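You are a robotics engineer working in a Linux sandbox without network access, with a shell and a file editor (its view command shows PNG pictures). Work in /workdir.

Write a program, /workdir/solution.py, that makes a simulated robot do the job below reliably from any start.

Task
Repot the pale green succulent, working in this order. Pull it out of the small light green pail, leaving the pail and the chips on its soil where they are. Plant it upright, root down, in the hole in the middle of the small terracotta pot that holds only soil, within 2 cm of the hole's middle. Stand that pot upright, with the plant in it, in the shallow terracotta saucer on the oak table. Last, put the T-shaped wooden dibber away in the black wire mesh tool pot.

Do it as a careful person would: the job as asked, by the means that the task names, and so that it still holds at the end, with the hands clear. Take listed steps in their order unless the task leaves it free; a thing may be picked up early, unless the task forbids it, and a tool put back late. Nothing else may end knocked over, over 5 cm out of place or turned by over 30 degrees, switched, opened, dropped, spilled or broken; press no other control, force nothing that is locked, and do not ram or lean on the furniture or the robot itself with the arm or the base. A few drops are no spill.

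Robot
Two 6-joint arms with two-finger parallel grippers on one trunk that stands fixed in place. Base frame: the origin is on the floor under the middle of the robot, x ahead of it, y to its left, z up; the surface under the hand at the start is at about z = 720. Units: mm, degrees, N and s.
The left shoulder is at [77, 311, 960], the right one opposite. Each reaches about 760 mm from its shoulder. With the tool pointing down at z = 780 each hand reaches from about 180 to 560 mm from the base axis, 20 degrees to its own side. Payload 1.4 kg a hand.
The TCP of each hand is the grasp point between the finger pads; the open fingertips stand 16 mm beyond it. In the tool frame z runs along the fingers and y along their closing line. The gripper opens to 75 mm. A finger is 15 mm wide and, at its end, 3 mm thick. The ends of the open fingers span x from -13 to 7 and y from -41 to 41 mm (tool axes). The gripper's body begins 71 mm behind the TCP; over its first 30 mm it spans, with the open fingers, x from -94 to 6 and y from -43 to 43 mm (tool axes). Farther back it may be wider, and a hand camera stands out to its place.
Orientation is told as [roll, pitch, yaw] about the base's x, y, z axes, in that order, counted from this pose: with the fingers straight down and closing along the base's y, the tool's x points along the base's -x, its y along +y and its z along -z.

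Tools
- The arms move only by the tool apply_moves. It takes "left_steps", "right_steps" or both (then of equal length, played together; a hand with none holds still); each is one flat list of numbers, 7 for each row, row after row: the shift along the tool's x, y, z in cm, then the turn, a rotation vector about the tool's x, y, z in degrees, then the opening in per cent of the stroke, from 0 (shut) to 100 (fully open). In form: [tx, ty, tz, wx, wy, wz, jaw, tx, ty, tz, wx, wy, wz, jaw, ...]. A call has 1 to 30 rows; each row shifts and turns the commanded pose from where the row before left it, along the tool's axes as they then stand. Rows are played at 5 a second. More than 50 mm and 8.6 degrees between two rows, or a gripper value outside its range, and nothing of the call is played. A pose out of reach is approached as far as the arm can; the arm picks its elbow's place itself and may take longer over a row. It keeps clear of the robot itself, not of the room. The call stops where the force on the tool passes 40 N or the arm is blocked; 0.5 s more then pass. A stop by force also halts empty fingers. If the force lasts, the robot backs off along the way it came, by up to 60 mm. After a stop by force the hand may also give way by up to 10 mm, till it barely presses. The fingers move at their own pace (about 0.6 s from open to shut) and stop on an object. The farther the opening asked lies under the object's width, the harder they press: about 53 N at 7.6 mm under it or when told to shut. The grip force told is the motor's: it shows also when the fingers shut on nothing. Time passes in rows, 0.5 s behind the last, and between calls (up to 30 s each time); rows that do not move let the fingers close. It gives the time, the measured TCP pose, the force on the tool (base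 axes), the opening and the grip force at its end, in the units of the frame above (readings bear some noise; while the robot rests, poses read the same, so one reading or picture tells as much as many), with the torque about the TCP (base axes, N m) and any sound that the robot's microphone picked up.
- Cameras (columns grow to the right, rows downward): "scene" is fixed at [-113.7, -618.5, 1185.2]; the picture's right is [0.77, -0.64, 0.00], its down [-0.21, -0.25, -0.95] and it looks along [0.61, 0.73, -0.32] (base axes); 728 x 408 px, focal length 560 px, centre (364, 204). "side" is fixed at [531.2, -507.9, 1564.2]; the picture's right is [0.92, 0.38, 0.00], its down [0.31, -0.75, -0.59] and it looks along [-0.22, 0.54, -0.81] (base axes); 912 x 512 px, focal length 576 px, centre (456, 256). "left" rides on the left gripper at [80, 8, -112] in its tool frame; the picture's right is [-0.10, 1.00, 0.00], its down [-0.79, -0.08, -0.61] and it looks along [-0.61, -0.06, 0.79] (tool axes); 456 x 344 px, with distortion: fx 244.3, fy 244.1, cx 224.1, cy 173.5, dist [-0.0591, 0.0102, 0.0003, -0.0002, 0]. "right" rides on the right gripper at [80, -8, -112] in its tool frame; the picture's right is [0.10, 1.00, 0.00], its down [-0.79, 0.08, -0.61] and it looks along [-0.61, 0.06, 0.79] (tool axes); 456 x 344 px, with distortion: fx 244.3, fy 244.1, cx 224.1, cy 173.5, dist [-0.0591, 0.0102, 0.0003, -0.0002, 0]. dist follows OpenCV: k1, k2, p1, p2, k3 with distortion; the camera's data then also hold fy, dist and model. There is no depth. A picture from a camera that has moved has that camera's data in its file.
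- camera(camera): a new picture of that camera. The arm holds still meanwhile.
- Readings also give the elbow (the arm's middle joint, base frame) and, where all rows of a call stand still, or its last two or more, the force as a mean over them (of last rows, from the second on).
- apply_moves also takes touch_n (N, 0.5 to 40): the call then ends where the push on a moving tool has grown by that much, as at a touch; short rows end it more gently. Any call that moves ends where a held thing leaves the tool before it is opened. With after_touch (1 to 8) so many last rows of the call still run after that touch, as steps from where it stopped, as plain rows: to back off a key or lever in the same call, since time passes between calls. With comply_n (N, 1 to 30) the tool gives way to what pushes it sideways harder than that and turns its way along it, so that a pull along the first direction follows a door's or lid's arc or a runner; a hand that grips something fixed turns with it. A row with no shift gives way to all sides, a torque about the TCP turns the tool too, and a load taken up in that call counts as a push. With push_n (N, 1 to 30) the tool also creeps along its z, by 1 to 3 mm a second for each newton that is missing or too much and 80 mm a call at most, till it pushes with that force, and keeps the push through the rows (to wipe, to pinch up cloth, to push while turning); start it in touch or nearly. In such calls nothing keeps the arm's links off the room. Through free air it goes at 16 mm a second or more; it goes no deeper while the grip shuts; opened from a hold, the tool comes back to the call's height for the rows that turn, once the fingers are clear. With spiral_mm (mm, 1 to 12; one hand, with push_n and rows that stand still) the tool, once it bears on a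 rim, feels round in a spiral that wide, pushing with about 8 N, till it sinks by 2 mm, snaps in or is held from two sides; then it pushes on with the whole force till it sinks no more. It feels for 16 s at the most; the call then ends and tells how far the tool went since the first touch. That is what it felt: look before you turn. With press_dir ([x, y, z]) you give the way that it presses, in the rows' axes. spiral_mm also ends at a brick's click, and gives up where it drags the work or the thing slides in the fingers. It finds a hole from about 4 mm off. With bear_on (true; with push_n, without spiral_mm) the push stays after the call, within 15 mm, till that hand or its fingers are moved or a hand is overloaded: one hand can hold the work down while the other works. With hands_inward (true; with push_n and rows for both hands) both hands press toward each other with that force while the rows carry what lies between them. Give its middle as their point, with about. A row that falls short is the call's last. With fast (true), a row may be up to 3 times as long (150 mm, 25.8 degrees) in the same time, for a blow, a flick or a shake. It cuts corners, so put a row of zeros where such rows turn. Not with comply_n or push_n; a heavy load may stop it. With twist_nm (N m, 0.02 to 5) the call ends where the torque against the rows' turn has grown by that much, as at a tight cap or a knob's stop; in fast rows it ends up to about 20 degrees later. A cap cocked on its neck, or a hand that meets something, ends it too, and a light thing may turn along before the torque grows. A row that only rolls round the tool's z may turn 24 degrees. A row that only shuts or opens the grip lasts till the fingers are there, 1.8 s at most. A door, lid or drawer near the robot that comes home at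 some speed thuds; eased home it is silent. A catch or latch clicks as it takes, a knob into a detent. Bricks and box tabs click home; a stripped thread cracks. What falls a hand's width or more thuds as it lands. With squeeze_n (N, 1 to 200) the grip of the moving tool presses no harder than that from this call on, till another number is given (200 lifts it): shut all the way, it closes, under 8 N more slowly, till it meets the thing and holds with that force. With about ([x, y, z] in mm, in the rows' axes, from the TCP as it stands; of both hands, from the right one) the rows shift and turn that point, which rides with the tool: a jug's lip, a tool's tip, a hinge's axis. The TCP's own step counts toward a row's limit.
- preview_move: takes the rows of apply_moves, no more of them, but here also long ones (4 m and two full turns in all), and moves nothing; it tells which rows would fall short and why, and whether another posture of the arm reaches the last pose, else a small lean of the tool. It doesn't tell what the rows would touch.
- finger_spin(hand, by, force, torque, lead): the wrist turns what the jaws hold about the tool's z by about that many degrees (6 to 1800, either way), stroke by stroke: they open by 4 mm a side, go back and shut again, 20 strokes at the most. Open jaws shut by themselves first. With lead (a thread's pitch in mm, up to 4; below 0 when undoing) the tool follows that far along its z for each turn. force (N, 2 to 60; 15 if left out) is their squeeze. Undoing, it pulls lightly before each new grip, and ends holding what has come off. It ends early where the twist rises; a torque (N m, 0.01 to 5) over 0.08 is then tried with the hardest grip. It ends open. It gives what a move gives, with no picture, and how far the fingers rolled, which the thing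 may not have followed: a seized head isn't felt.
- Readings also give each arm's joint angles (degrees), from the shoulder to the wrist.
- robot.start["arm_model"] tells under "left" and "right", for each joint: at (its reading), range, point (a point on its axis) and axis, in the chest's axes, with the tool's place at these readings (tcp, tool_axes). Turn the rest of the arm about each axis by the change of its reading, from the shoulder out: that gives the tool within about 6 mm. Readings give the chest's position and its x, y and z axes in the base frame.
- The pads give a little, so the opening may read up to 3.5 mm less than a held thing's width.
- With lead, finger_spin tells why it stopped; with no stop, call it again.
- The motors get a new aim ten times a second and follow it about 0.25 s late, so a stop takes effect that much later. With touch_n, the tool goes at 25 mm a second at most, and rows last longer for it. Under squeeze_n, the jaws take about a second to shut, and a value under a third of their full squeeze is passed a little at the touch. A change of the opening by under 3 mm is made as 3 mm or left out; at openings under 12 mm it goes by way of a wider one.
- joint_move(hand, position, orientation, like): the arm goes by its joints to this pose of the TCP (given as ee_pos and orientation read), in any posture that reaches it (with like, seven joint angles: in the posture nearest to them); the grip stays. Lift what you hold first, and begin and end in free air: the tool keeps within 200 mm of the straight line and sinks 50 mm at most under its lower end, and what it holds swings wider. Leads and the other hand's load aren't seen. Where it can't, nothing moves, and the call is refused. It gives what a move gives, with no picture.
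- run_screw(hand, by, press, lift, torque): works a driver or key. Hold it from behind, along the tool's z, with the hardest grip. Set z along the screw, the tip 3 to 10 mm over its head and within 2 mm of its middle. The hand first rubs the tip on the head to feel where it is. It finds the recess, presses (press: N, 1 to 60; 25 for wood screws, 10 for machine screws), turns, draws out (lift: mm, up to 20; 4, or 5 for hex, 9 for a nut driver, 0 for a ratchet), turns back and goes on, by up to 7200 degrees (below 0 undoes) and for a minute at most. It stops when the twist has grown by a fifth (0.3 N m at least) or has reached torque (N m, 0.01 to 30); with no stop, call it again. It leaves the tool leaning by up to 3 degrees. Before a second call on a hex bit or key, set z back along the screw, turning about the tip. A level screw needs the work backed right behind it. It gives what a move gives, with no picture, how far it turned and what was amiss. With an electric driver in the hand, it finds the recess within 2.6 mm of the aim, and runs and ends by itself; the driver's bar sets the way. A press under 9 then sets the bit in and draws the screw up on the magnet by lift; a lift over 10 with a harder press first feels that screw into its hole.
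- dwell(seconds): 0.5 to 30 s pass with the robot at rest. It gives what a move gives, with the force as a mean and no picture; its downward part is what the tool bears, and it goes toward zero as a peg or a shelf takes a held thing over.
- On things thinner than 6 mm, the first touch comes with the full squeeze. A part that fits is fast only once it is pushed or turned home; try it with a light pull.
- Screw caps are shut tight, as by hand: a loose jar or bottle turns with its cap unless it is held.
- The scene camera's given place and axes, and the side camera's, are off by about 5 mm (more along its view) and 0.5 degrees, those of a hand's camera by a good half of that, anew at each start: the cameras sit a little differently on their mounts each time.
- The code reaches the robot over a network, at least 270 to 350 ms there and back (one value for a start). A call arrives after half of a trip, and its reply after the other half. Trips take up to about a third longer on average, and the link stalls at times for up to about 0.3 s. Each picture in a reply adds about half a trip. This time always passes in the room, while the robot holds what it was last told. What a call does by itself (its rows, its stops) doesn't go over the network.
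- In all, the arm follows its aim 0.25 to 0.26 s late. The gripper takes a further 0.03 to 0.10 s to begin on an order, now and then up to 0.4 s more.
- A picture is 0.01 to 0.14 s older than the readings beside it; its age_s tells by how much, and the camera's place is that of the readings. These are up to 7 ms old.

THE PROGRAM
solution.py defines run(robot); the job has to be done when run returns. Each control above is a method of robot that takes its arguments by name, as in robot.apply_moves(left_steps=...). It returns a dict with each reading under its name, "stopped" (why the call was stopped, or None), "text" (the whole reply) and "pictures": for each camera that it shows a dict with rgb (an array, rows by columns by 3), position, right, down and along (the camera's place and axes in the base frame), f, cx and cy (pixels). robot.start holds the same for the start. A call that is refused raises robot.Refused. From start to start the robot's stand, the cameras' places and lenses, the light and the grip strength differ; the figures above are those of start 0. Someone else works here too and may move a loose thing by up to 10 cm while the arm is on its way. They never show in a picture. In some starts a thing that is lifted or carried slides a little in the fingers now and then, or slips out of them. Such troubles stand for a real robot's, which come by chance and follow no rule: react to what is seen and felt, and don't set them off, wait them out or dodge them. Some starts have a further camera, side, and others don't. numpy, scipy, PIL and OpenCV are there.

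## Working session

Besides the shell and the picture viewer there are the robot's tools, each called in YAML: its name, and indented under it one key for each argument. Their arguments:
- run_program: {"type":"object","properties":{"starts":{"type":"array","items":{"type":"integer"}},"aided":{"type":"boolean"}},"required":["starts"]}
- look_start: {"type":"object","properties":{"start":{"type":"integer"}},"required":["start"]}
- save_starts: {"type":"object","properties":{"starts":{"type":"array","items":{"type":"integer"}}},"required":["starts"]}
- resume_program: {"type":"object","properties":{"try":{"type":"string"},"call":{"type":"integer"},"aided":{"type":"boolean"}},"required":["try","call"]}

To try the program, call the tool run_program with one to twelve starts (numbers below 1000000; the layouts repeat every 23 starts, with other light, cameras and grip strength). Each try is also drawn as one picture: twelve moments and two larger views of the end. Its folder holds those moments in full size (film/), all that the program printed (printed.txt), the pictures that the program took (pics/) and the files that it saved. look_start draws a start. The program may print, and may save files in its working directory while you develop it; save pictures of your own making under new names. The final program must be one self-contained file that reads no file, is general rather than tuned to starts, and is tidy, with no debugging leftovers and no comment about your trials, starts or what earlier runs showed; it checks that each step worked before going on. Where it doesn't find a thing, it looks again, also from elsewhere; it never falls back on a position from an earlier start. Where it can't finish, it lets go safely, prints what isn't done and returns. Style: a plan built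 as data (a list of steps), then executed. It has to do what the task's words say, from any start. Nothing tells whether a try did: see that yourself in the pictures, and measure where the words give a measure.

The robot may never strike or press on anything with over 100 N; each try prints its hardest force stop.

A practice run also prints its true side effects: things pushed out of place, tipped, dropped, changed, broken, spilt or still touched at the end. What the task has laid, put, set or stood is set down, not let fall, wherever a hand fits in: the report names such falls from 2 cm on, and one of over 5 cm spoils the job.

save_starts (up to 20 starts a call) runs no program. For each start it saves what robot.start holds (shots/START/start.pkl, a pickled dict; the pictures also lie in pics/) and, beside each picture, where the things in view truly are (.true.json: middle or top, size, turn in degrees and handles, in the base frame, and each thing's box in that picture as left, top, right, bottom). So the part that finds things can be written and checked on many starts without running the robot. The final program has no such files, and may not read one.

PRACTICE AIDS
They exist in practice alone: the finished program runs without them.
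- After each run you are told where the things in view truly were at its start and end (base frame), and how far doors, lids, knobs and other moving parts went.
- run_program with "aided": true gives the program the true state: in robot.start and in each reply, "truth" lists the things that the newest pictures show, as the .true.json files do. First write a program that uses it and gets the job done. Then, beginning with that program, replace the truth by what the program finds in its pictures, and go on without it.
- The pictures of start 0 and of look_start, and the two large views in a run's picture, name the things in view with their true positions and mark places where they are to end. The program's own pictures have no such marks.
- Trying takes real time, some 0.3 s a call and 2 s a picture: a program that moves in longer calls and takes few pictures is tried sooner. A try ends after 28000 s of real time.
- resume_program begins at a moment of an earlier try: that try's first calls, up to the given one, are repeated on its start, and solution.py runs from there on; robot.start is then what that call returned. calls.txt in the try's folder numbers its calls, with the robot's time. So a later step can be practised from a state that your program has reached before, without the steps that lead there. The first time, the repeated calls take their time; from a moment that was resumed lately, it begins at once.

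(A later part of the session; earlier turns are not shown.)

```bash
cd /workdir && cat src/p1*.py src/p2*.py src/p3*.py
```

```text
"""Repot the succulent, stand its pot in the saucer and put the dibber away.

Lengths are in mm and angles in degrees; poses are 4 x 4 matrices in the base frame.
The arms' readings are some degrees off, so each arm first calibrates itself from the
pictures of its own camera. Every thing is then measured again just before it is touched.
"""
import contextlib
import itertools
from dataclasses import dataclass
from typing import Callable

import cv2
import numpy as np
from scipy import ndimage
from scipy.optimize import least_squares
from scipy.spatial.transform import Rotation

# ------------------------------------------------------------------------------ geometry

UP = np.array([0.0, 0.0, 1.0])
FINGERS_DOWN = np.diag([-1.0, 1.0, -1.0])


def unit(v):
    return v / np.maximum(np.linalg.norm(v, axis=-1, keepdims=True), 1e-9)


def turn(vector):
    """The rotation matrix of a rotation vector."""
    return cv2.Rodrigues(np.radians(np.asarray(vector, float)))[0]


def turn_of(matrix):
    return Rotation.from_matrix(matrix).as_rotvec(degrees=True)


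def heading(angle):
    return np.array([np.cos(np.radians(angle)), np.sin(np.radians(angle)), 0.0])


def bearing(vector):
    return np.degrees(np.arctan2(vector[1], vector[0]))


def pose(position=(0.0, 0.0, 0.0), axes=np.eye(3)):
    frame = np.eye(4)
    frame[:3, :3], frame[:3, 3] = axes, position
    return frame


def inverse(frame):
    return pose(-frame[:3, :3].T @ frame[:3, 3], frame[:3, :3].T)


def carry(frame, points):
    return np.asarray(points, float) @ frame[:3, :3].T + frame[:3, 3]


def moved(frame, shift):
    return pose(frame[:3, 3] + shift, frame[:3, :3])


def apart(one, other):
    """The distance between two poses as seen from above."""
    return np.linalg.norm((one - other)[:2, 3])


def twist(one, other):
    """The angle between two poses."""
    return np.linalg.norm(turn_of(one[:3, :3].T @ other[:3, :3]))


def subdivided(frames, length, angle):
    """The poses after the first along straight lines through frames, in steps no larger than given."""
    steps = []
    for before, after in zip(frames, frames[1:]):
        shift, swing = after[:3, 3] - before[:3, 3], turn_of(after[:3, :3] @ before[:3, :3].T)
        count = 1 + int(max(np.linalg.norm(shift) / length, np.linalg.norm(swing) / angle))
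        steps += [pose(before[:3, 3] + share * shift, turn(share * swing) @ before[:3, :3])
                  for share in np.arange(1, count + 1) / count]
    return steps


def tool_axes(azimuth, lean=0.0, roll=0.0):
    """Fingers down, rolled about the vertical, then leant so that they point toward azimuth."""
    return turn(UP * azimuth) @ turn([0, -lean, 0]) @ turn(UP * roll) @ FINGERS_DOWN


class Chain:
    """Forward and inverse kinematics of one arm, in terms of its joint readings."""

    def __init__(self, start, side):
        model = start["arm_model"][side]
        chest = pose(start["chest position"], np.array(start["chest axes"]).T)
        self.used = [i for i, (low, high) in enumerate(model["range"]) if high > low]
        self.home = np.array(model["at"])[self.used]
        self.limits = np.array(model["range"])[self.used]
        self.points = carry(chest, model["point"])[self.used]
        self.axes = unit(np.array(model["axis"])[self.used] @ chest[:3, :3].T)
        axes = Rotation.from_matrix(np.array(model["tool_axes"]).T).as_matrix()
        self.tool = chest @ pose(model["tcp"], axes)

    def links(self, joints):
        """The tool's pose, and each joint's axis and a point on it."""
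        frame, axes, points = np.eye(4), [], []
        for axis, point, angle in zip(self.axes, self.points, joints - self.home):
            axes.append(frame[:3, :3] @ axis)
            points.append(carry(frame, point))
            rotation = turn(axis * angle)
            frame = frame @ pose(point - rotation @ point, rotation)
        return frame @ self.tool, np.array(axes), np.array(points)

    def forward(self, joints):
        return self.links(joints)[0]

    def solve(self, target, joints, margin=0.0):
        """The joints nearest to a pose, and how far they leave the tool from it."""
        low, high = self.limits[:, 0] + margin, self.limits[:, 1] - margin
        for _ in range(40):
            frame, axes, points = self.links(joints)
            error = np.r_[target[:3, 3] - frame[:3, 3],
                          3 * turn_of(target[:3, :3] @ frame[:3, :3].T)]
            if np.abs(error).max() < 0.01:
                break
            slopes = np.c_[np.radians(np.cross(axes, frame[:3, 3] - points)), 3 * axes].T
            step = np.linalg.solve(slopes.T @ slopes + 0.02 * np.eye(6), slopes.T @ error)
            joints = np.clip(joints + step * min(1, 20 / np.abs(step).max()), low, high)
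        return joints, np.abs(error).max()


# ------------------------------------------------------------------------------ hand cameras

# The outline of a finger: z in the tool frame, its thickness there, and x of its slanted back.
FINGER_FRONT = 7.0
FINGER_Z = np.array([14, 10, 5, 0, -5, -10, -15, -20, -25, -30, -35, -40, -45, -50.0])
FINGER_THICKNESS = np.array([2.2, 3.4, 4.3, 5.2, 6.1, 6.9, 8.3, 10.3, 12.4, 14.4, 16.5, 18.6, 20.7, 22.6])
FINGER_BACK = np.array([-4.3, -8.4, -12.7, -16.6, -20.3, -23.0, -26.5, -28.9, -32.7, -36.5])
FINGERTIP = 16.0
STROKE = 75.0

# Mixes of red, green and blue.
BRIGHT = (0.5, 0.35, 0.15)
RED = (1.0, 0.0, 0.0)
WARM = (1.0, 0.0, -1.0)
GREEN = (-0.5, 1.0, -0.5)
YELLOW = (0.5, 0.5, -1.0)


def finger_outlines(opening):
    """The edges that the hand's camera sees against the room, with the way out of the finger."""
    back_z = FINGER_Z[:len(FINGER_BACK)]
    for side in (-1, 1):
        front = np.broadcast_arrays(FINGER_FRONT, side * (opening / 2 + FINGER_THICKNESS), FINGER_Z)
        yield np.stack(front, 1), side
        yield np.stack(np.broadcast_arrays(FINGER_BACK, side * opening / 2, back_z), 1), -side


def hand_points(opening):
    """Points on the outside of the gripper and of its camera, in the tool frame."""
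    half = opening / 2
    levels = [(16, -4, half + 3), (-15, -27, half + 9), (-40, -46, half + 19), (-60, -62, half + 27),
              (-71, -94, 43), (-101, -94, 45), (-140, -94, 50)]
    hand = [(x, y, z) for z, back, side in levels for x in np.linspace(back, FINGER_FRONT, 5) for y in (-side, 0, side)]
    return np.array(hand + list(itertools.product((35, 70, 110), (-25, 0, 25), (-99, -140))))


class Optics:
    """What is known of one arm's errors: joint offsets, shift of its foot and camera mount."""

    # The usual size of: six joint offsets, the foot's shift, the camera's turn on its mount.
    SPREAD = np.array([0.7, 1.0, 0.6, 4.0, 1.5, 2.5, 2.5, 2.5, 2.5, 0.3, 0.3, 0.4])

    def __init__(self, start, side):
        self.chain = Chain(start, side)
        self.told_mount = inverse(self.chain.tool) @ camera_pose(start["pictures"][side])
        self.mount_shift = np.zeros(3)
        self.set_errors(np.zeros(12))

    def set_errors(self, errors):
        self.errors, self.offsets = errors, errors[:6]
        ahead = np.array([0.0, 30.0, 80.0, 70.0, 90.0, 0.0])
        drift = self.chain.forward(ahead + self.offsets) - self.chain.forward(ahead)
        self.foot = pose(errors[6:9] - drift[:3, 3])

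    def mount(self):
        axes = turn(self.errors[9:]) @ self.told_mount[:3, :3]
        return pose(self.told_mount[:3, 3] + self.mount_shift, axes)

    def tool_at(self, joints):
        """Where the tool truly is at these joint readings."""
        return self.foot @ self.chain.forward(joints + self.offsets)

    def joints_for(self, target, near, margin=0.0):
        joints, miss = self.chain.solve(inverse(self.foot) @ target, near + self.offsets, margin)
        return joints - self.offsets, miss


def camera_pose(picture):
    axes = np.array([picture["right"], picture["down"], picture["along"]]).T
    return pose(picture["position"], Rotation.from_matrix(axes).as_matrix())


class Shot:
    """A picture of a hand's camera, white-balanced on the grey gripper."""

    def __init__(self, picture, optics, joints, opening):
        self.optics, self.opening = optics, opening
        self.focal = np.array([picture["f"], picture.get("fy", picture["f"])])
        self.centre = np.array([picture["cx"], picture["cy"]])
        self.distortion = np.array(picture.get("dist", np.zeros(5)), float)
        told = camera_pose(picture) @ inverse(optics.told_mount)
        self.joints = optics.chain.solve(told, joints)[0]
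        self.rgb = picture["rgb"].astype(np.float32)
        self.locate()
        body = self.fill(self.project_tool(list(itertools.product([0], [-25, 25], [-75, -95]))))
        grey = np.median(self.rgb[body > 0], axis=0)
        self.rgb *= grey.mean() / grey
        self.mask_gripper()

    def locate(self):
        self.tool = self.optics.tool_at(self.joints)
        self.camera = self.tool @ self.optics.mount()
        self.eye = self.camera[:3, 3]

    def mask_gripper(self):
        """Notes where the picture shows the room and not the gripper."""
        half = self.opening / 2
        parts = [list(itertools.product([10, -30], [-max(half + 28, 52), max(half + 28, 52)], [-60, -95]))]
        for side in (-1, 1):
            tip = [(7, half, 17), (7, half + 3, 17), (-4, half, 16)]
            waist = [(7, half, -12), (7, half + 7.5, -12), (-25, half, -12)]
            foot = [(7, half, -60), (7, half + 27, -60), (-62, half, -60)]
            parts += [np.array(corners) * [1, side, 1] for corners in (tip + waist, waist + foot)]
        hidden = np.max([self.fill(self.project_tool(part)) for part in parts], axis=0)
        self.free = 1 - cv2.dilate(hidden, np.ones((7, 7), np.uint8))
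        self.free[:2] = self.free[-2:] = self.free[:, :2] = self.free[:, -2:] = 0
        self.free_or_held = self.free.copy()

    def mask_held(self, points):
        self.free[self.fill(self.project_tool(points)) > 0] = 0

    def fill(self, pixels):
        hull = cv2.convexHull(np.round(pixels).astype(np.int32))
        return cv2.fillConvexPoly(np.zeros(self.rgb.shape[:2], np.uint8), hull, 1)

    def pixels(self, points):
        """Where points given in the camera's frame appear."""
        flat = np.clip(points[..., :2] / np.maximum(points[..., 2:], 1.0), -1.8, 1.8)
        x, y = flat[..., 0], flat[..., 1]
        k1, k2, p1, p2, k3 = self.distortion
        r2 = x * x + y * y
        gain = 1 + r2 * (k1 + r2 * (k2 + r2 * k3))
        bent = [x * gain + 2 * p1 * x * y + p2 * (r2 + 2 * x * x),
                y * gain + 2 * p2 * x * y + p1 * (r2 + 2 * y * y)]
        return np.stack(bent, -1) * self.focal + self.centre

    def project(self, points):
        return self.pixels(carry(inverse(self.camera), points))

    def project_tool(self, points):
        return self.pixels(carry(inverse(self.optics.mount()), points))

    def rays(self, pixels):
        """Unit directions through pixels, in the camera's frame."""
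        lens = np.array([[self.focal[0], 0, self.centre[0]], [0, self.focal[1], self.centre[1]], [0, 0, 1]])
        flat = cv2.undistortPoints(np.asarray(pixels, float).reshape(-1, 1, 2), lens, self.distortion)[:, 0]
        return unit(np.c_[flat, np.ones(len(flat))])

    def on_plane(self, pixels, height):
        rays = self.rays(pixels) @ self.camera[:3, :3].T
        return self.eye + rays * ((height - self.eye[2]) / np.minimum(rays[:, 2:], -0.05))

    def aim_point(self, height):
        """The middle of what the shot shows of a level plane."""
        return self.on_plane([self.centre * [1, 0.7]], height)[0]

    def channel(self, mix):
        return self.rgb @ np.float32(mix)

    def has_colour(self, pixels, colour, method=cv2.INTER_LINEAR):
        return colour.matches(sample(self.rgb, pixels, method).clip(0))

    def sees(self, pixels, or_held=False):
        return sample(self.free_or_held if or_held else self.free, pixels, cv2.INTER_NEAREST) > 0


def sample(image, pixels, method=cv2.INTER_LINEAR):
    grid = np.float32(pixels).reshape(-1, pixels.shape[-2], 2)
    return cv2.remap(image, grid, None, method).reshape(pixels.shape[:-1] + image.shape[2:])


def find_edges(image, pixels, normals, reach):
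    """Along each normal, the place within reach where the image rises most, and that rise."""
    steps = np.arange(-reach - 3, reach + 3.1, 0.5)
    profile = sample(image, pixels[:, None] + steps[:, None] * normals[:, None], cv2.INTER_CUBIC)
    slope = 2 * ndimage.gaussian_filter1d(profile, 1.6, order=1)[:, 5:-5]
    steps = steps[5:-5]
    best = 1 + (slope * np.exp(-0.5 * (steps / (1.2 * reach)) ** 2))[:, 1:-1].argmax(1)
    before, peak, after = (slope[np.arange(len(best)), best + k] for k in (-1, 0, 1))
    nudge = np.clip(0.5 * (after - before) / np.maximum(2 * peak - before - after, 1e-3), -1, 1)
    return pixels + (steps[best] + 0.5 * nudge)[:, None] * normals, peak


def calibrate_mount(optics, shots):
    """Shifts the camera on its mount till the fingers' outline falls where the pictures show it."""
    shots = [shot for shot in shots if shot.opening > STROKE - 5]
    for reach in (14, 8, 4, 2.5, 2):
        points, found, normals = [], [], []
        for shot in shots:
            warm = shot.channel(WARM)
            for outline, way in finger_outlines(shot.opening):
                pixels = shot.project_tool(outline)
                normal = unit(np.gradient(pixels, axis=0)[:, ::-1] * [1, -1])
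                normal *= way * np.sign(normal[:, :1])
                edge, rise = find_edges(warm, pixels, normal, reach)
                clear = (rise > 8) & (np.abs(sample(warm, edge - 4 * normal)) < 15)
                points.append(outline[clear])
                found.append(edge[clear])
                normals.append(normal[clear])
        points, found, normals = map(np.concatenate, (points, found, normals))

        def misses(shift):
            optics.mount_shift = shift
            return np.r_[((shots[0].project_tool(points) - found) * normals).sum(1), shift / 10]

        optics.mount_shift = least_squares(misses, optics.mount_shift, loss="cauchy", f_scale=reach / 5).x


def keypoints(shot):
    """Rays to the picture's distinct spots, and their descriptions."""
    grey = np.clip(shot.channel(BRIGHT), 0, 255).astype(np.uint8)
    grey, free = (cv2.resize(image, None, fx=1.5, fy=1.5) for image in (grey, shot.free))
    free = cv2.erode(free, np.ones((9, 9), np.uint8))
    spots, looks = cv2.SIFT_create(1500, contrastThreshold=0.012).detectAndCompute(grey, free)
    pixels = (np.array([spot.pt for spot in spots]) + 0.25) / 1.5 - 0.5
    return shot.rays(pixels), np.sqrt(looks / looks.sum(1, keepdims=True))


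def match_spots(shots):
    """Pairs of rays to the same spot: index and ray of the one shot, index and ray of the other."""
    spots = [keypoints(shot) for shot in shots]
    matches = []
    for i, j in itertools.combinations(range(len(shots)), 2):
        if np.linalg.norm(shots[i].eye - shots[j].eye) < 25:
            continue
        likeness = spots[i][1] @ spots[j][1].T
        partner = likeness.argmax(1)
        second, first = np.partition(likeness, -2, axis=1)[:, -2:].T
        sure = (likeness.argmax(0)[partner] == np.arange(len(partner))) & (1 - first < 0.6 * (1 - second))
        if sure.sum() >= 12:
            matches.append((np.full(sure.sum(), i), spots[i][0][sure],
                            np.full(sure.sum(), j), spots[j][0][partner[sure]]))
    return [np.concatenate(column) for column in zip(*matches)]


def cross_rays(shots, matches):
    """Where matched rays come closest, by how many pixels they miss, and their parallax."""
    i, ray_i, j, ray_j = matches
    cameras = np.array([shot.camera for shot in shots])
    a, b = (np.einsum("nij,nj->ni", cameras[k, :3, :3], ray) for k, ray in ((i, ray_i), (j, ray_j)))
    base = cameras[j, :3, 3] - cameras[i, :3, 3]
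    across = np.cross(a, b)
    lever = np.sqrt((np.cross(base, a) ** 2).sum(1) + (np.cross(base, b) ** 2).sum(1))
    miss = shots[0].focal[0] * (across * base).sum(1) / lever
    distance = (np.cross(base, b) * across).sum(1) / np.maximum((across ** 2).sum(1), 1e-9)
    return cameras[i, :3, 3] + a * distance[:, None], miss, np.linalg.norm(across, axis=1)


def calibrate_joints(optics, shots):
    """Finds both arms' errors from spots seen in several shots. Returns those spots' places."""
    matches = match_spots(shots)

    def misses(scaled, tolerance):
        for each, part in zip(optics, scaled.reshape(len(optics), -1)):
            each.set_errors(part * Optics.SPREAD)
        for shot in shots:
            shot.locate()
        miss = cross_rays(shots, matches)[1] / tolerance
        return np.r_[0.5 * np.sign(miss) * np.sqrt(np.log1p(miss ** 2)), scaled]

    scaled = np.concatenate([each.errors / Optics.SPREAD for each in optics])
    for tolerance in (6.0, 2.0, 0.7):
        scaled = least_squares(misses, scaled, args=(tolerance,), max_nfev=12, ftol=1e-4).x
    misses(scaled, 1.0)
    places, miss, parallax = cross_rays(shots, matches)
    return places[(np.abs(miss) < 0.8) & (parallax > 0.15)]


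def table_height(spots):
    """The height of the lowest level on which the spots cover a wide area."""
    spots = spots[spots[:, 2] > 400]
    areas = np.array([len(np.unique(spots[np.abs(spots[:, 2] - z) < 6, :2] // 30, axis=0)) for z in spots[:, 2]])
    height = spots[areas > 0.4 * areas.max(), 2].min()
    for _ in range(20):
        height = np.median(spots[np.abs(spots[:, 2] - height) < 10, 2])
    return height


def tall_growth(spots, table):
    """Upright cylinders around the clusters of high spots: x, y, radius and top."""
    spots = spots[spots[:, 2] > table + 70]
    spots = spots[(np.linalg.norm(spots - spots[:, None], axis=-1) < 20).sum(1) > 2]
    return [(x, y, 30, z + 20) for x, y, z in spots]


# ------------------------------------------------------------------------------ finding things


@dataclass(frozen=True)
class Colour:
    """Ranges of redness (100 log R/G) and yellowness (100 log G/B). A light colour bleaches in glare."""
    redness: tuple
    yellowness: tuple
    light: bool = False

    def matches(self, rgb):
        red, green, blue = np.moveaxis(100 * np.log(rgb + 4), -1, 0)
        glare = self.light * np.clip((rgb[..., 1] - 160) / 70, 0, 1)
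        (red_low, red_high), (yellow_low, yellow_high) = self.redness, self.yellowness
        return ((red - green > red_low - glare * max(red_low + 12, 0)) & (red - green < red_high)
                & (green - blue > yellow_low - glare * (yellow_low - 8)) & (green - blue < yellow_high))


TERRACOTTA = Colour((28, 90), (16, 80), light=True)
PALE_GREEN = Colour((-25, 15), (18, 55), light=True)
PALE_WOOD = Colour((5, 36), (28, 70), light=True)
SOIL = Colour((10, 33), (4, 29))
BLACK = Colour((-10, 16), (-10, 12))
LEAF = Colour((-45, 2), (30, 110))
ROSETTE = Colour((-45, 8), (28, 120))

LEAF_HEIGHT = 63.0
ARM_RANGE = 700.0


@dataclass(frozen=True)
class Edge:
    """One side of a ring of round wire; arc counts from the point nearest to the camera."""
    radius: float
    height: float
    side: float  # half the wire's thickness: above 0 its outer side, below 0 its inner side
    arc: tuple
    mix: tuple
    sign: int  # 1 where the mix grows outward, -1 where it falls
    contrast: float


@dataclass(frozen=True)
class Patch:
    """A ring-shaped area, and the least share of it that has a colour."""
    radii: tuple
    height: float
    colour: Colour
    share: float
    arc: tuple = (0, 180)


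@dataclass(frozen=True)
class Vessel:
    name: str
    radius: float
    height: float
    edges: tuple
    patches: tuple
    contents: float = 0.0  # how far they stand over the rim

    @property
    def top(self):
        return self.height + self.contents

    def find(self, shot, table, expected):
        """The vessel's pose, moved along the line of sight till it stands on the table; else None."""
        foot = find_vessel(shot, self, table, expected)
        if foot is None:
            return None
        sight = foot + self.height * UP - shot.eye
        return pose(foot + sight * (table - foot[2]) / sight[2])

    def is_gone(self, shot, place):
        """Whether the shot shows other colours than the vessel's at its place."""
        return not colours_match(shot, self, place[:3, 3], if_hidden=True)


PAIL = Vessel("green pail", 38, 57,
              (Edge(35.8, 57, -1.0, (0, 75), GREEN, 1, 3), Edge(36.9, 57, 1.0, (70, 180), GREEN, -1, 4)),
              (Patch((0, 10), 62, LEAF, 0.5), Patch((35.5, 37), 56, PALE_GREEN, 0.4)))
POT = Vessel("small terracotta pot", 36, 66,
             (Edge(34, 64, -2.0, (0, 95), RED, 1, 10), Edge(34, 64, 2.0, (70, 180), RED, -1, 4)),
             (Patch((8, 24), 56, SOIL, 0.7), Patch((33.5, 35), 65, TERRACOTTA, 0.45)))
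PLANTED_POT = Vessel("planted pot", 36, 66, (POT.edges[0], Edge(34, 64, 2.0, (70, 130), RED, -1, 4)),
                     (Patch((0, 12), 72, LEAF, 0.4), POT.patches[1]), contents=28)
SAUCER = Vessel("saucer", 75, 28,
                (Edge(72.2, 27, -2.5, (0, 180), RED, 1, 1.5), Edge(72.2, 27, 2.5, (50, 180), RED, -1, 2)),
                (Patch((40, 72), 20, TERRACOTTA, 0.6),))
MESH_POT = Vessel("mesh pot", 40, 98,
                  (Edge(38.5, 94, -2.0, (60, 180), WARM, -1, 3), Edge(39.5, 94, 2.0, (60, 180), WARM, 1, 3),
                   Edge(40, 0, 1.0, (0, 100), WARM, 1, 5)),
                  (Patch((0, 30), 3, BLACK, 0.6),))


def ring_angles(arc, facing, step=5):
    half = np.arange(arc[0] + step / 2, arc[1], step)
    angles = np.radians(facing + np.r_[half, -half])
    return np.c_[np.cos(angles), np.sin(angles), np.zeros(len(angles))]


def edge_pixels(shot, edge, foot, spokes):
    """Where an edge of a vessel standing at foot appears, and its outward normals."""
    points = foot + edge.radius * spokes + edge.height * UP
    pixels = shot.project(points)
    along = shot.project(points + np.cross(UP, spokes)) - pixels
    normals = unit(along[:, ::-1] * [1, -1])
    normals *= np.sign((normals * (shot.project(points + spokes) - pixels)).sum(1, keepdims=True))
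    scale = shot.focal[0] / ((points - shot.eye) @ shot.camera[:3, 2])
    return pixels + normals * (edge.side * scale)[:, None], normals


def fit_vessel(shot, vessel, foot):
    """Moves a vessel's foot till its edges lie on the picture's. Returns it and the share that fit."""
    foot, start = np.array(foot, float), np.array(foot, float)
    spokes = [ring_angles(edge.arc, bearing(shot.eye - foot)) for edge in vessel.edges]
    images = [edge.sign * shot.channel(edge.mix) for edge in vessel.edges]

    def outline(place):
        parts = [edge_pixels(shot, edge, place, each) for edge, each in zip(vessel.edges, spokes)]
        return [np.concatenate(column) for column in zip(*parts)]

    for reach in (5, 3, 2, 2):
        found, clear, seen = [], [], []
        for edge, each, image in zip(vessel.edges, spokes, images):
            pixels, normals = edge_pixels(shot, edge, foot, each)
            places, rise = find_edges(image, pixels, normals, reach)
            found.append(places)
            seen.append(shot.sees(pixels))
            clear.append(seen[-1] & (rise > edge.contrast))
        found, clear, seen = map(np.concatenate, (found, clear, seen))
        if clear.sum() < 15:
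            return foot, 0.0
        normals = outline(foot)[1]

        def misses(place):
            return np.r_[((outline(place)[0] - found) * normals).sum(1)[clear], (place - start) / 20]

        foot = least_squares(misses, foot, loss="cauchy", f_scale=reach / 5, max_nfev=8).x
    return foot, (np.abs(misses(foot)[:-3]) < 1.0).sum() / max(seen.sum(), 0.5 * len(seen))


def colours_match(shot, vessel, foot, if_hidden=False):
    for patch in vessel.patches:
        spokes = ring_angles(patch.arc, bearing(shot.eye - foot), 10)
        points = foot + patch.height * UP + np.linspace(*patch.radii, 5)[:, None, None] * spokes
        pixels = shot.project(points)
        seen = shot.sees(pixels)
        if not (shot.has_colour(pixels, patch.colour)[seen].mean() > patch.share
                if seen.mean() > 0.15 else if_hidden):
            return False
    return True


class TopView:
    """A shot redrawn as a map of a level plane."""

    def __init__(self, shot, middle, span, cell):
        self.shot, self.cell = shot, cell
        steps = np.arange(-span, span, cell)
        self.xy = np.stack(np.meshgrid(middle[0] + steps, middle[1] + steps, indexing="ij"), -1)

    def pixels(self, height):
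        return self.shot.project(np.dstack([self.xy, np.full(self.xy.shape[:2], height)]))

    def ring(self, inner, outer):
        """A ring's weights, and the rows' and columns' part of its outward direction."""
        steps = np.arange(-np.ceil(outer / self.cell) - 1, np.ceil(outer / self.cell) + 2) * self.cell
        rows, columns = np.meshgrid(steps, steps, indexing="ij")
        radius = np.maximum(np.hypot(rows, columns), 1e-6)
        weights = np.clip(1 + np.minimum(radius - inner, outer - radius) / self.cell, 0, 1)
        return weights / weights.sum(), rows / radius, columns / radius


def vessel_candidates(view, vessel, table, any_colour):
    """Places where the vessel's rings and colours both show."""
    score = 0.0
    for edge in vessel.edges:
        pixels = view.pixels(table + edge.height)
        image = sample(edge.sign * view.shot.channel(edge.mix), pixels)
        slopes = np.gradient(cv2.GaussianBlur(image, (0, 0), 0.7))
        gain = view.shot.sees(pixels) / (np.hypot(*slopes) + edge.contrast)
        weights, *outward = view.ring(edge.radius + edge.side, edge.radius + edge.side)
        score += sum(cv2.filter2D(slope * gain, -1, weights * part, borderType=cv2.BORDER_CONSTANT)
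                     for slope, part in zip(slopes, outward)) / len(vessel.edges)
    for patch in vessel.patches:
        pixels = view.pixels(table + patch.height)
        coloured = view.shot.has_colour(pixels, patch.colour) & view.shot.sees(pixels)
        share = cv2.filter2D(np.float32(coloured), -1, view.ring(*patch.radii)[0])
        score *= np.clip(share / (0.7 * patch.share), any_colour, 1)
    score *= np.linalg.norm(view.xy, axis=-1) < ARM_RANGE
    peaks = (score == ndimage.maximum_filter(score, 9)) & (score > 0.08)
    return [np.r_[xy, table] for xy in view.xy[peaks][np.argsort(-score[peaks])[:4]]]


def find_vessel(shot, vessel, table, expected=None):
    """The foot of the vessel if the shot shows it, else None. Where it is expected, its outline will do."""
    def as_expected(xy):
        return expected is not None and np.linalg.norm(xy - expected[:2, 3], axis=-1) < 12

    view = TopView(shot, shot.aim_point(table), 1.1 * (shot.eye[2] - table), 2.5)
    guesses = vessel_candidates(view, vessel, table, as_expected(view.xy))
    best, best_fit = None, 0.55
    for guess in guesses + ([] if expected is None else [np.r_[expected[:2, 3], table]]):
        foot, fit = fit_vessel(shot, vessel, guess)
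        standing = abs(foot[2] - table) < 5 + 0.03 * np.linalg.norm(foot - shot.eye)
        if standing and fit > best_fit and (as_expected(foot[:2]) or colours_match(shot, vessel, foot)):
            best, best_fit = foot, fit
    return best
```

```bash
cd /workdir && cat src/p4*.py src/p5*.py
```

```text
# The dibber, counted from the middle of its handle along the shaft.
HANDLE_LENGTH, HANDLE_RADIUS, PALE_SHAFT, DIBBER_LENGTH = 45.0, 7.0, 101.0, 130.0


def blobs(view, height, colour, where=True, gap=0):
    """The areas of a colour on a level plane as arrays of points, the largest first.

    Areas that are no more than gap cells apart count as one."""
    pixels, shot = view.pixels(height), view.shot
    lit = sample(shot.rgb, pixels)[..., 1] > 25
    mask = shot.has_colour(pixels, colour, cv2.INTER_CUBIC) & lit & shot.sees(pixels) & where
    mask = ndimage.binary_fill_holes(ndimage.binary_opening(mask, iterations=2))
    labels = ndimage.label(ndimage.maximum_filter(mask, gap + 1))[0] * mask
    return [view.xy[labels == 1 + k] for k in np.argsort(-np.bincount(labels.ravel())[1:])[:8]]


class Dibber:
    name = "dibber"

    def find(self, shot, table, _expected):
        """The pose of the lying dibber, with x from the handle's middle to the tip; else None."""
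        view = TopView(shot, shot.aim_point(table), shot.eye[2] - table, 1.0)
        for points in blobs(view, table + HANDLE_RADIUS, PALE_WOOD, gap=6):
            if not 1000 < len(points) < 2400:
                continue
            middle = points.mean(0)
            way = np.linalg.svd(points - middle, full_matrices=False)[2][0]
            way *= np.sign((((points - middle) @ way) ** 3).sum())
            along, across = (points - middle) @ way, (points - middle) @ [-way[1], way[0]]
            handle = along < along.min() + 2 * HANDLE_RADIUS
            arms = np.abs(across) > 10
            if (abs(np.ptp(along) - PALE_SHAFT - HANDLE_RADIUS) < 14 and abs(np.ptp(across[handle]) - HANDLE_LENGTH) < 9
                    and handle[arms].mean() > 0.75):
                place = middle + way * along[arms].mean()
                return pose([*place, table + HANDLE_RADIUS], turn(UP * bearing(way)))
        return None

    def shows(self, shot, place):
        """Whether the shot shows pale wood all along the shaft of a dibber at place."""
        points = np.dstack(np.broadcast_arrays(np.arange(0, PALE_SHAFT - 10, 2)[:, None], np.arange(-4, 5, 2), 0))
        pixels = shot.project(carry(place, points))
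        seen = shot.sees(pixels)[:, 2]
        return seen.sum() > 10 and shot.has_colour(pixels, PALE_WOOD).any(1)[seen].mean() > 0.8

    def stands_in(self, shot, vessel, place):
        """Whether the shot shows the shaft in the mouth of the vessel at place."""
        view = TopView(shot, place[:3, 3], vessel.radius, 0.5)
        mouth = np.linalg.norm(view.xy - place[:2, 3], axis=-1) < vessel.radius - 3
        found = blobs(view, place[2, 3] + vessel.height, PALE_WOOD, mouth)
        return bool(found) and len(found[0]) * view.cell ** 2 > 120


DIBBER = Dibber()


# The rosette's outline from above: bearing and radius of its tips and notches. Toward bearing 0
# lies the side on which the fingers get in between the leaves.
OUTLINE = np.array([(13, 23), (42, 16), (63, 22), (82, 19), (112, 24), (149, 15), (190, 26), (221, 16),
                    (254, 24), (280, 12), (321, 27), (352, 17)])

# Its leaves and its heart as ellipsoids, counted from the root's tip: bearing, radius and height of
# the middle, rise, and half the length, width and thickness.
LEAVES = np.array([(19, 10.5, 39.5, 33, 8.8, 5.0, 2.7), (48, 11.0, 29.1, 8, 11.0, 7.7, 1.4),
                   (120, 14.0, 35.0, 26, 10.5, 7.9, 2.2), (195, 9.9, 27.5, 22, 15.4, 7.9, 2.0),
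                   (262, 14.7, 31.2, 28, 8.4, 6.1, 1.8), (315, 18.9, 32.2, 31, 9.1, 6.8, 3.4),
                   (0, 0.0, 39.0, 0, 5.7, 4.9, 7.7)])

# The held succulent swings readily about the point where it is pinched, and hardly moves otherwise.
PINCH = pose([7.3, 0, 43])
LOOSENESS = np.array([1.0, 1.5, 1.2, 5.0, 40.0, 6.0])


def find_rosette(shot, foot, height):
    """The frame of the upright succulent, relative to the foot of its vessel; else None."""
    view = TopView(shot, foot, 36, 0.4)
    on_soil = shot.eye[:2] + (view.xy - shot.eye[:2]) * (1 + 12 / (shot.eye[2] - foot[2] - height))
    inside = np.maximum(*(np.linalg.norm(xy - foot[:2], axis=-1) for xy in (view.xy, on_soil))) < 34
    found = blobs(view, foot[2] + height, ROSETTE, inside)
    if not found or len(found[0]) * view.cell ** 2 < 800:
        return None
    middle = found[0].mean(0)
    spokes = (found[0] - middle).T
    radii = np.zeros(180)
    np.maximum.at(radii, np.int32(bearing(spokes) // 2), np.hypot(*spokes))
    likeness = [np.corrcoef(radii, np.interp(np.arange(1, 360, 2) - angle, *OUTLINE.T, period=360))[0, 1]
                for angle in range(360)]
    return pose([*middle - foot[:2], 0], turn(UP * np.argmax(likeness))) if max(likeness) > 0.7 else None


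def grid_around(frame, span, cell):
    """Points around the origin of a frame, on a plane that faces the camera. The rows go down its z."""
    sight = unit(frame[:3, 3])
    across = unit(np.cross(frame[:3, 2], sight))
    rows, columns = np.mgrid[-span:span + cell / 2:cell, -span:span + cell / 2:cell][..., None]
    return frame[:3, 3] + rows * np.cross(across, sight) + columns * across


def rosette_rays(shot, plant):
    """Rays to the outline of the leaves, near a succulent whose frame is given in the camera's."""
    pixels = shot.pixels(grid_around(plant @ pose(35 * UP), 36, 0.25))
    mask = shot.has_colour(pixels, ROSETTE, cv2.INTER_CUBIC) & (sample(shot.rgb, pixels)[..., 1] > 15)
    outlines = cv2.findContours(np.uint8(ndimage.binary_opening(mask, iterations=2)), cv2.RETR_EXTERNAL,
                                cv2.CHAIN_APPROX_NONE)[0]
    outline = np.array([pixels[row, column] for each in outlines if len(each) > 80 for column, row in each[::4, 0]])
    return shot.rays(outline[shot.sees(outline, or_held=True)]) if len(outline) > 40 else np.zeros((0, 3))


def root_ray(shots, plant):
    """The ray to the root's tip, if that is plain: it shows yellow in all shots, while the soil passes behind it."""
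    points = grid_around(plant, 12, 0.25)
    image = np.min([sample(shot.channel(YELLOW), shot.pixels(points), cv2.INTER_CUBIC) for shot in shots], axis=0)
    beyond, beside = np.mgrid[-28:21, -28:29] * 0.25
    tip = np.clip(3.5 - np.hypot(np.maximum(beyond + 2.5, 0), beside), -1, 1)
    _, likeness, _, (column, row) = cv2.minMaxLoc(cv2.matchTemplate(image, np.float32(tip), cv2.TM_CCOEFF_NORMED))
    return unit(points[row + 28, column + 28]) if likeness > 0.8 else None


def leaf_gaps(plant, rays):
    """By how much each ray passes outside the nearest leaf."""
    gaps = []
    for angle, radius, height, rise, *size in LEAVES:
        seen = inverse(plant @ pose(radius * heading(angle) + height * UP, turn(UP * angle) @ turn([0, -rise, 0])))
        eye, ways = seen[:3, 3] / size, unit(rays @ seen[:3, :3].T / size)
        nearest = eye - ways * (ways @ eye)[:, None]
        scale = np.linalg.norm(nearest, axis=1)
        gaps.append((scale - 1) * scale / np.linalg.norm(nearest / size, axis=1))
    return np.min(gaps, axis=0)


def sight_plant(shots, supposed):
    """The succulent's pose in the hand, set right by its outline and its root's tip where these show."""
    mount = shots[0].optics.mount()
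    start = inverse(mount) @ supposed
    rays = np.concatenate([rosette_rays(shot, start) for shot in shots])
    if len(rays) < 40:
        return supposed

    def plant(scaled):
        change = scaled * LOOSENESS
        return start @ PINCH @ pose(change[:3], turn(change[3:])) @ inverse(PINCH)

    def misses(scaled, tip=None):
        gaps = leaf_gaps(plant(scaled), rays) / 0.7
        aside = [] if tip is None else np.cross(tip, plant(scaled)[:3, 3]) / 0.5
        return np.r_[np.sign(gaps) * np.sqrt(50 / len(rays) * np.log1p(gaps ** 2)), aside, scaled]

    fits = [least_squares(misses, [0, 0, 0, 0, swing, 0], ftol=1e-4) for swing in (-0.3, 0.0, 0.3, 0.6, 0.9)]
    by_leaves = min(fits, key=lambda fit: fit.cost).x
    return mount @ plant(least_squares(misses, by_leaves, args=(root_ray(shots, plant(by_leaves)),), ftol=1e-4).x)


# ------------------------------------------------------------------------------ moving an arm


def eased(count):
    """Shares of a way, one for each row, that begin and end slowly."""
    shares = np.linspace(0, 1, count + 1)[1:]
    return shares - 0.1 * np.sin(2 * np.pi * shares)


class Trouble(Exception):
    """A step did not go as planned."""


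@dataclass(frozen=True)
class Load:
    """A thing to carry: the opening that clears it, those that hold it, the squeeze, and boxes around it."""
    name: str
    open: float
    widths: tuple
    squeeze: float
    boxes: tuple


class Arm:
    """One arm, moved by true poses. Friction makes each joint trail its aim, so the aim leads."""

    PLAY = np.array([0.22, 0.7, 0.6, 0.45, 0.3, 0.35])
    ROWS_A_SECOND = 5
    JOINT_SPEED = 25.0

    def __init__(self, robot, side):
        self.robot, self.side = robot, side
        self.optics = Optics(robot.start, side)
        self.chain = self.optics.chain
        self.shoulder = self.chain.points[0]
        self.joints = self.chain.home
        self.leads = np.array([-self.PLAY, self.PLAY])
        self.jaw = STROKE
        self.aim = self.load = self.load_pose = self.gripped_at = None
        self.note(robot.start)

    @property
    def tool(self):
        return self.optics.tool_at(self.joints)

    def note(self, reply):
        axes = Rotation.from_euler("xyz", reply[f"{self.side}_orientation"], degrees=True).as_matrix()
        self.joints = self.chain.solve(pose(reply[f"{self.side}_ee_pos"], axes @ FINGERS_DOWN), self.joints)[0]
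        self.opening = reply[f"{self.side}_gripper_width"]
        self.snapped = "snap" in (reply.get("heard") or "")

    # Poses

    def outward(self, position):
        return heading(bearing(position - self.shoulder))

    def facing(self, position, lean=0.0, roll=0.0):
        """A pose whose fingers lean away from the shoulder."""
        return pose(position, tool_axes(bearing(position - self.shoulder), lean, roll))

    def upright(self, position):
        """An upright frame whose x points away from the shoulder."""
        return pose(position, turn(UP * bearing(position - self.shoulder)))

    def holding(self, place):
        """The tool's pose that has the load at place."""
        return place @ inverse(self.load_pose)

    def posture(self, target):
        """The joints for a pose, elbow up and clear of their stops, and how far they fall short of it."""
        near = np.array([bearing(target[:3, 3] - self.shoulder), 35, 90, 55, 90, 0])
        return self.optics.joints_for(target, near, margin=3)

    def reaches(self, target):
        return self.posture(target)[1] < 0.1

    def within_reach(self, target):
        """The pose, drawn toward the shoulder as far as it has to be."""
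        nearer = (moved(target, -back * self.outward(target[:3, 3])) for back in range(0, 200, 10))
        return next(filter(self.reaches, nearer), target)

    def crossing(self, start, end):
        """The poses to pass from near start to near end. A wide turn goes the way that the wrist allows."""
        ends = [self.within_reach(start), self.within_reach(end)]
        if twist(start, end) < 80:
            return ends
        return [self.optics.tool_at(joints) for joints in np.linspace(*(self.posture(each)[0] for each in ends), 12)]

    # Moves

    def anchor(self):
        """Commands the pose that the arm is in, so that the commanded pose is known."""
        self.aim = self.chain.forward(self.joints)
        angles = Rotation.from_matrix(self.aim[:3, :3] @ FINGERS_DOWN).as_euler("xyz", degrees=True)
        self.note(self.robot.joint_move(hand=self.side, position=self.aim[:3, 3].tolist(),
                                        orientation=angles.tolist()))

    def play(self, aims, **options):
        """Sends commanded poses as rows."""
        aims = subdivided([self.aim, *aims], 45, 8)
        for first in range(0, len(aims), 30):
            batch, rows = [self.aim] + aims[first:first + 30], []
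            for before, after in zip(batch, batch[1:]):
                step = inverse(before) @ after
                rows += [*step[:3, 3] / 10, *turn_of(step[:3, :3]), 100 * self.jaw / STROKE]
            reply = self.robot.apply_moves(**{f"{self.side}_steps": [float(x) for x in rows]}, **options)
            self.note(reply)
            self.aim = batch[-1]
            if reply["stopped"] or "out of reach" in reply["text"]:
                self.anchor()
                self.check_grip()
                raise Trouble(f"the {self.side} arm was stopped: {reply['stopped'] or 'out of reach'}")
            self.check_grip()

    def path(self, targets, speed):
        """The joints at each row, along straight lines through the targets, easing in and out."""
        frames = [self.tool] + subdivided([self.tool, *targets], 8, 2)
        joints, seconds = [self.joints], [0.0]
        for before, after in zip(frames, frames[1:]):
            solved, miss = self.optics.joints_for(after, joints[-1])
            if miss > 3:
                raise Trouble(f"the {self.side} arm can't reach {after[:3, 3].round()}")
            seconds.append(seconds[-1] + max(np.linalg.norm((after - before)[:3, 3]) / speed,
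                                             np.abs(solved - joints[-1]).max() / self.JOINT_SPEED))
            joints.append(solved)
        times = seconds[-1] * eased(2 + int(self.ROWS_A_SECOND * seconds[-1]))
        return np.array([np.interp(times, seconds, column) for column in np.transpose(joints)]).T

    def lead(self):
        return self.chain.solve(self.aim, self.joints)[0] - self.joints

    def move(self, *targets, speed=120):
        """Moves through the targets, and learns from where the joints come to rest."""
        lead, last = self.lead(), self.joints
        rising, travel, aims = np.zeros(6, int), np.zeros(6), []
        for joints in self.path(targets, speed):
            moving = np.abs(joints - last) > 0.06
            now_rising = np.where(moving, joints > last, rising)
            travel = travel * (now_rising == rising) + moving * np.abs(joints - last)
            rising, last = now_rising, np.where(moving, joints, last)
            lead = np.where(moving, self.leads[rising, range(6)], lead)
            aims.append(self.chain.forward(joints + lead))
        self.play(aims + aims[-1:])
        self.leads[rising, range(6)] += 0.3 * np.clip(self.lead() - lead, -0.5, 0.5) * (travel > 1)

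    def shift(self, shift, speed):
        self.move(moved(self.tool, shift), speed=speed)

    def nudge(self, shift):
        """Shifts the commanded pose gently, leaving the leads as they are."""
        self.play([moved(self.aim, share * shift) for share in eased(2 + int(np.linalg.norm(shift) / 2.5))])

    def creep(self, target, along, lag):
        """Goes along a line to a pose in short steps, each of which makes up for the error to the side.

        Returns whether it got there. It stops where the hand falls behind by lag, or something snaps in."""
        due = self.tool[:3, 3] @ along
        while due - self.tool[:3, 3] @ along < lag and not self.snapped:
            error = (target - self.tool)[:3, 3]
            if error @ along < 1:
                return True
            step, aside = min(error @ along, 3.0), error - (error @ along) * along
            self.nudge(step * along + unit(aside) * min(0.6 * np.linalg.norm(aside), 1.2))
            due += step
        return False

    def glide(self, target, way, tolerance):
        """Comes to a pose along a way, whose first part takes up the play in the joints."""
        for _ in range(3):
            self.move(moved(target, -way), speed=30)
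            self.move(moved(target, -0.7 * way), speed=15)
            self.creep(target, unit(way), 9)
            if np.linalg.norm((target - self.tool)[:3, 3]) < tolerance:
                return
        raise Trouble(f"the {self.side} hand doesn't get to its place")

    def lower(self, most, lag=5):
        """Goes on downward till something bears the hand or its load."""
        if self.creep(moved(self.tool, -most * UP), -UP, lag):
            raise Trouble(f"the {self.side} hand met nothing on its way down")

    def relax(self):
        """Takes the leads back, so that the arm neither presses nor creeps on."""
        lead, rest = self.lead(), self.leads.mean(0)
        self.play([self.chain.forward(self.joints + lead + share * (rest - lead)) for share in (0.4, 0.8, 1)])

    # The hand

    def set_jaw(self, opening, squeeze=200):
        self.jaw = float(np.clip(opening, 0, STROKE))
        self.play([self.aim] * (2 if squeeze == 200 else 6), squeeze_n=squeeze)

    def grip(self, load, place):
        """Shuts the fingers on a thing whose own frame is at place."""
        with contextlib.suppress(Trouble):  # fingers that glance off a leaf count as a stop
            self.set_jaw(0, load.squeeze)
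        self.play([self.aim] * 2)
        least, most = load.widths
        if not least < self.opening < most:
            self.set_jaw(load.open)
            raise Trouble(f"the fingers didn't get a good hold of the {load.name}")
        self.load, self.load_pose, self.gripped_at = load, inverse(self.tool) @ place, self.tool

    def check_grip(self):
        if self.load and self.opening < self.load.widths[0] / 2:
            name, self.load = self.load.name, None
            raise Trouble(f"the {name} has slipped out of the fingers")

    def release(self):
        load, self.load = self.load, None
        self.set_jaw(load.open)

    def shoot(self):
        """A picture from the hand's camera, taken once the arm is at rest."""
        for _ in range(3):
            picture = self.robot.camera(camera=self.side)["pictures"][self.side]
            shot = Shot(picture, self.optics, self.joints, self.opening)
            if np.linalg.norm((shot.tool - self.tool)[:3, 3]) < 2:
                break
            self.play([self.aim])
        for box in self.load.boxes if self.load else ():
            shot.mask_held(carry(self.load_pose, list(itertools.product(*box))))
        return shot
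```

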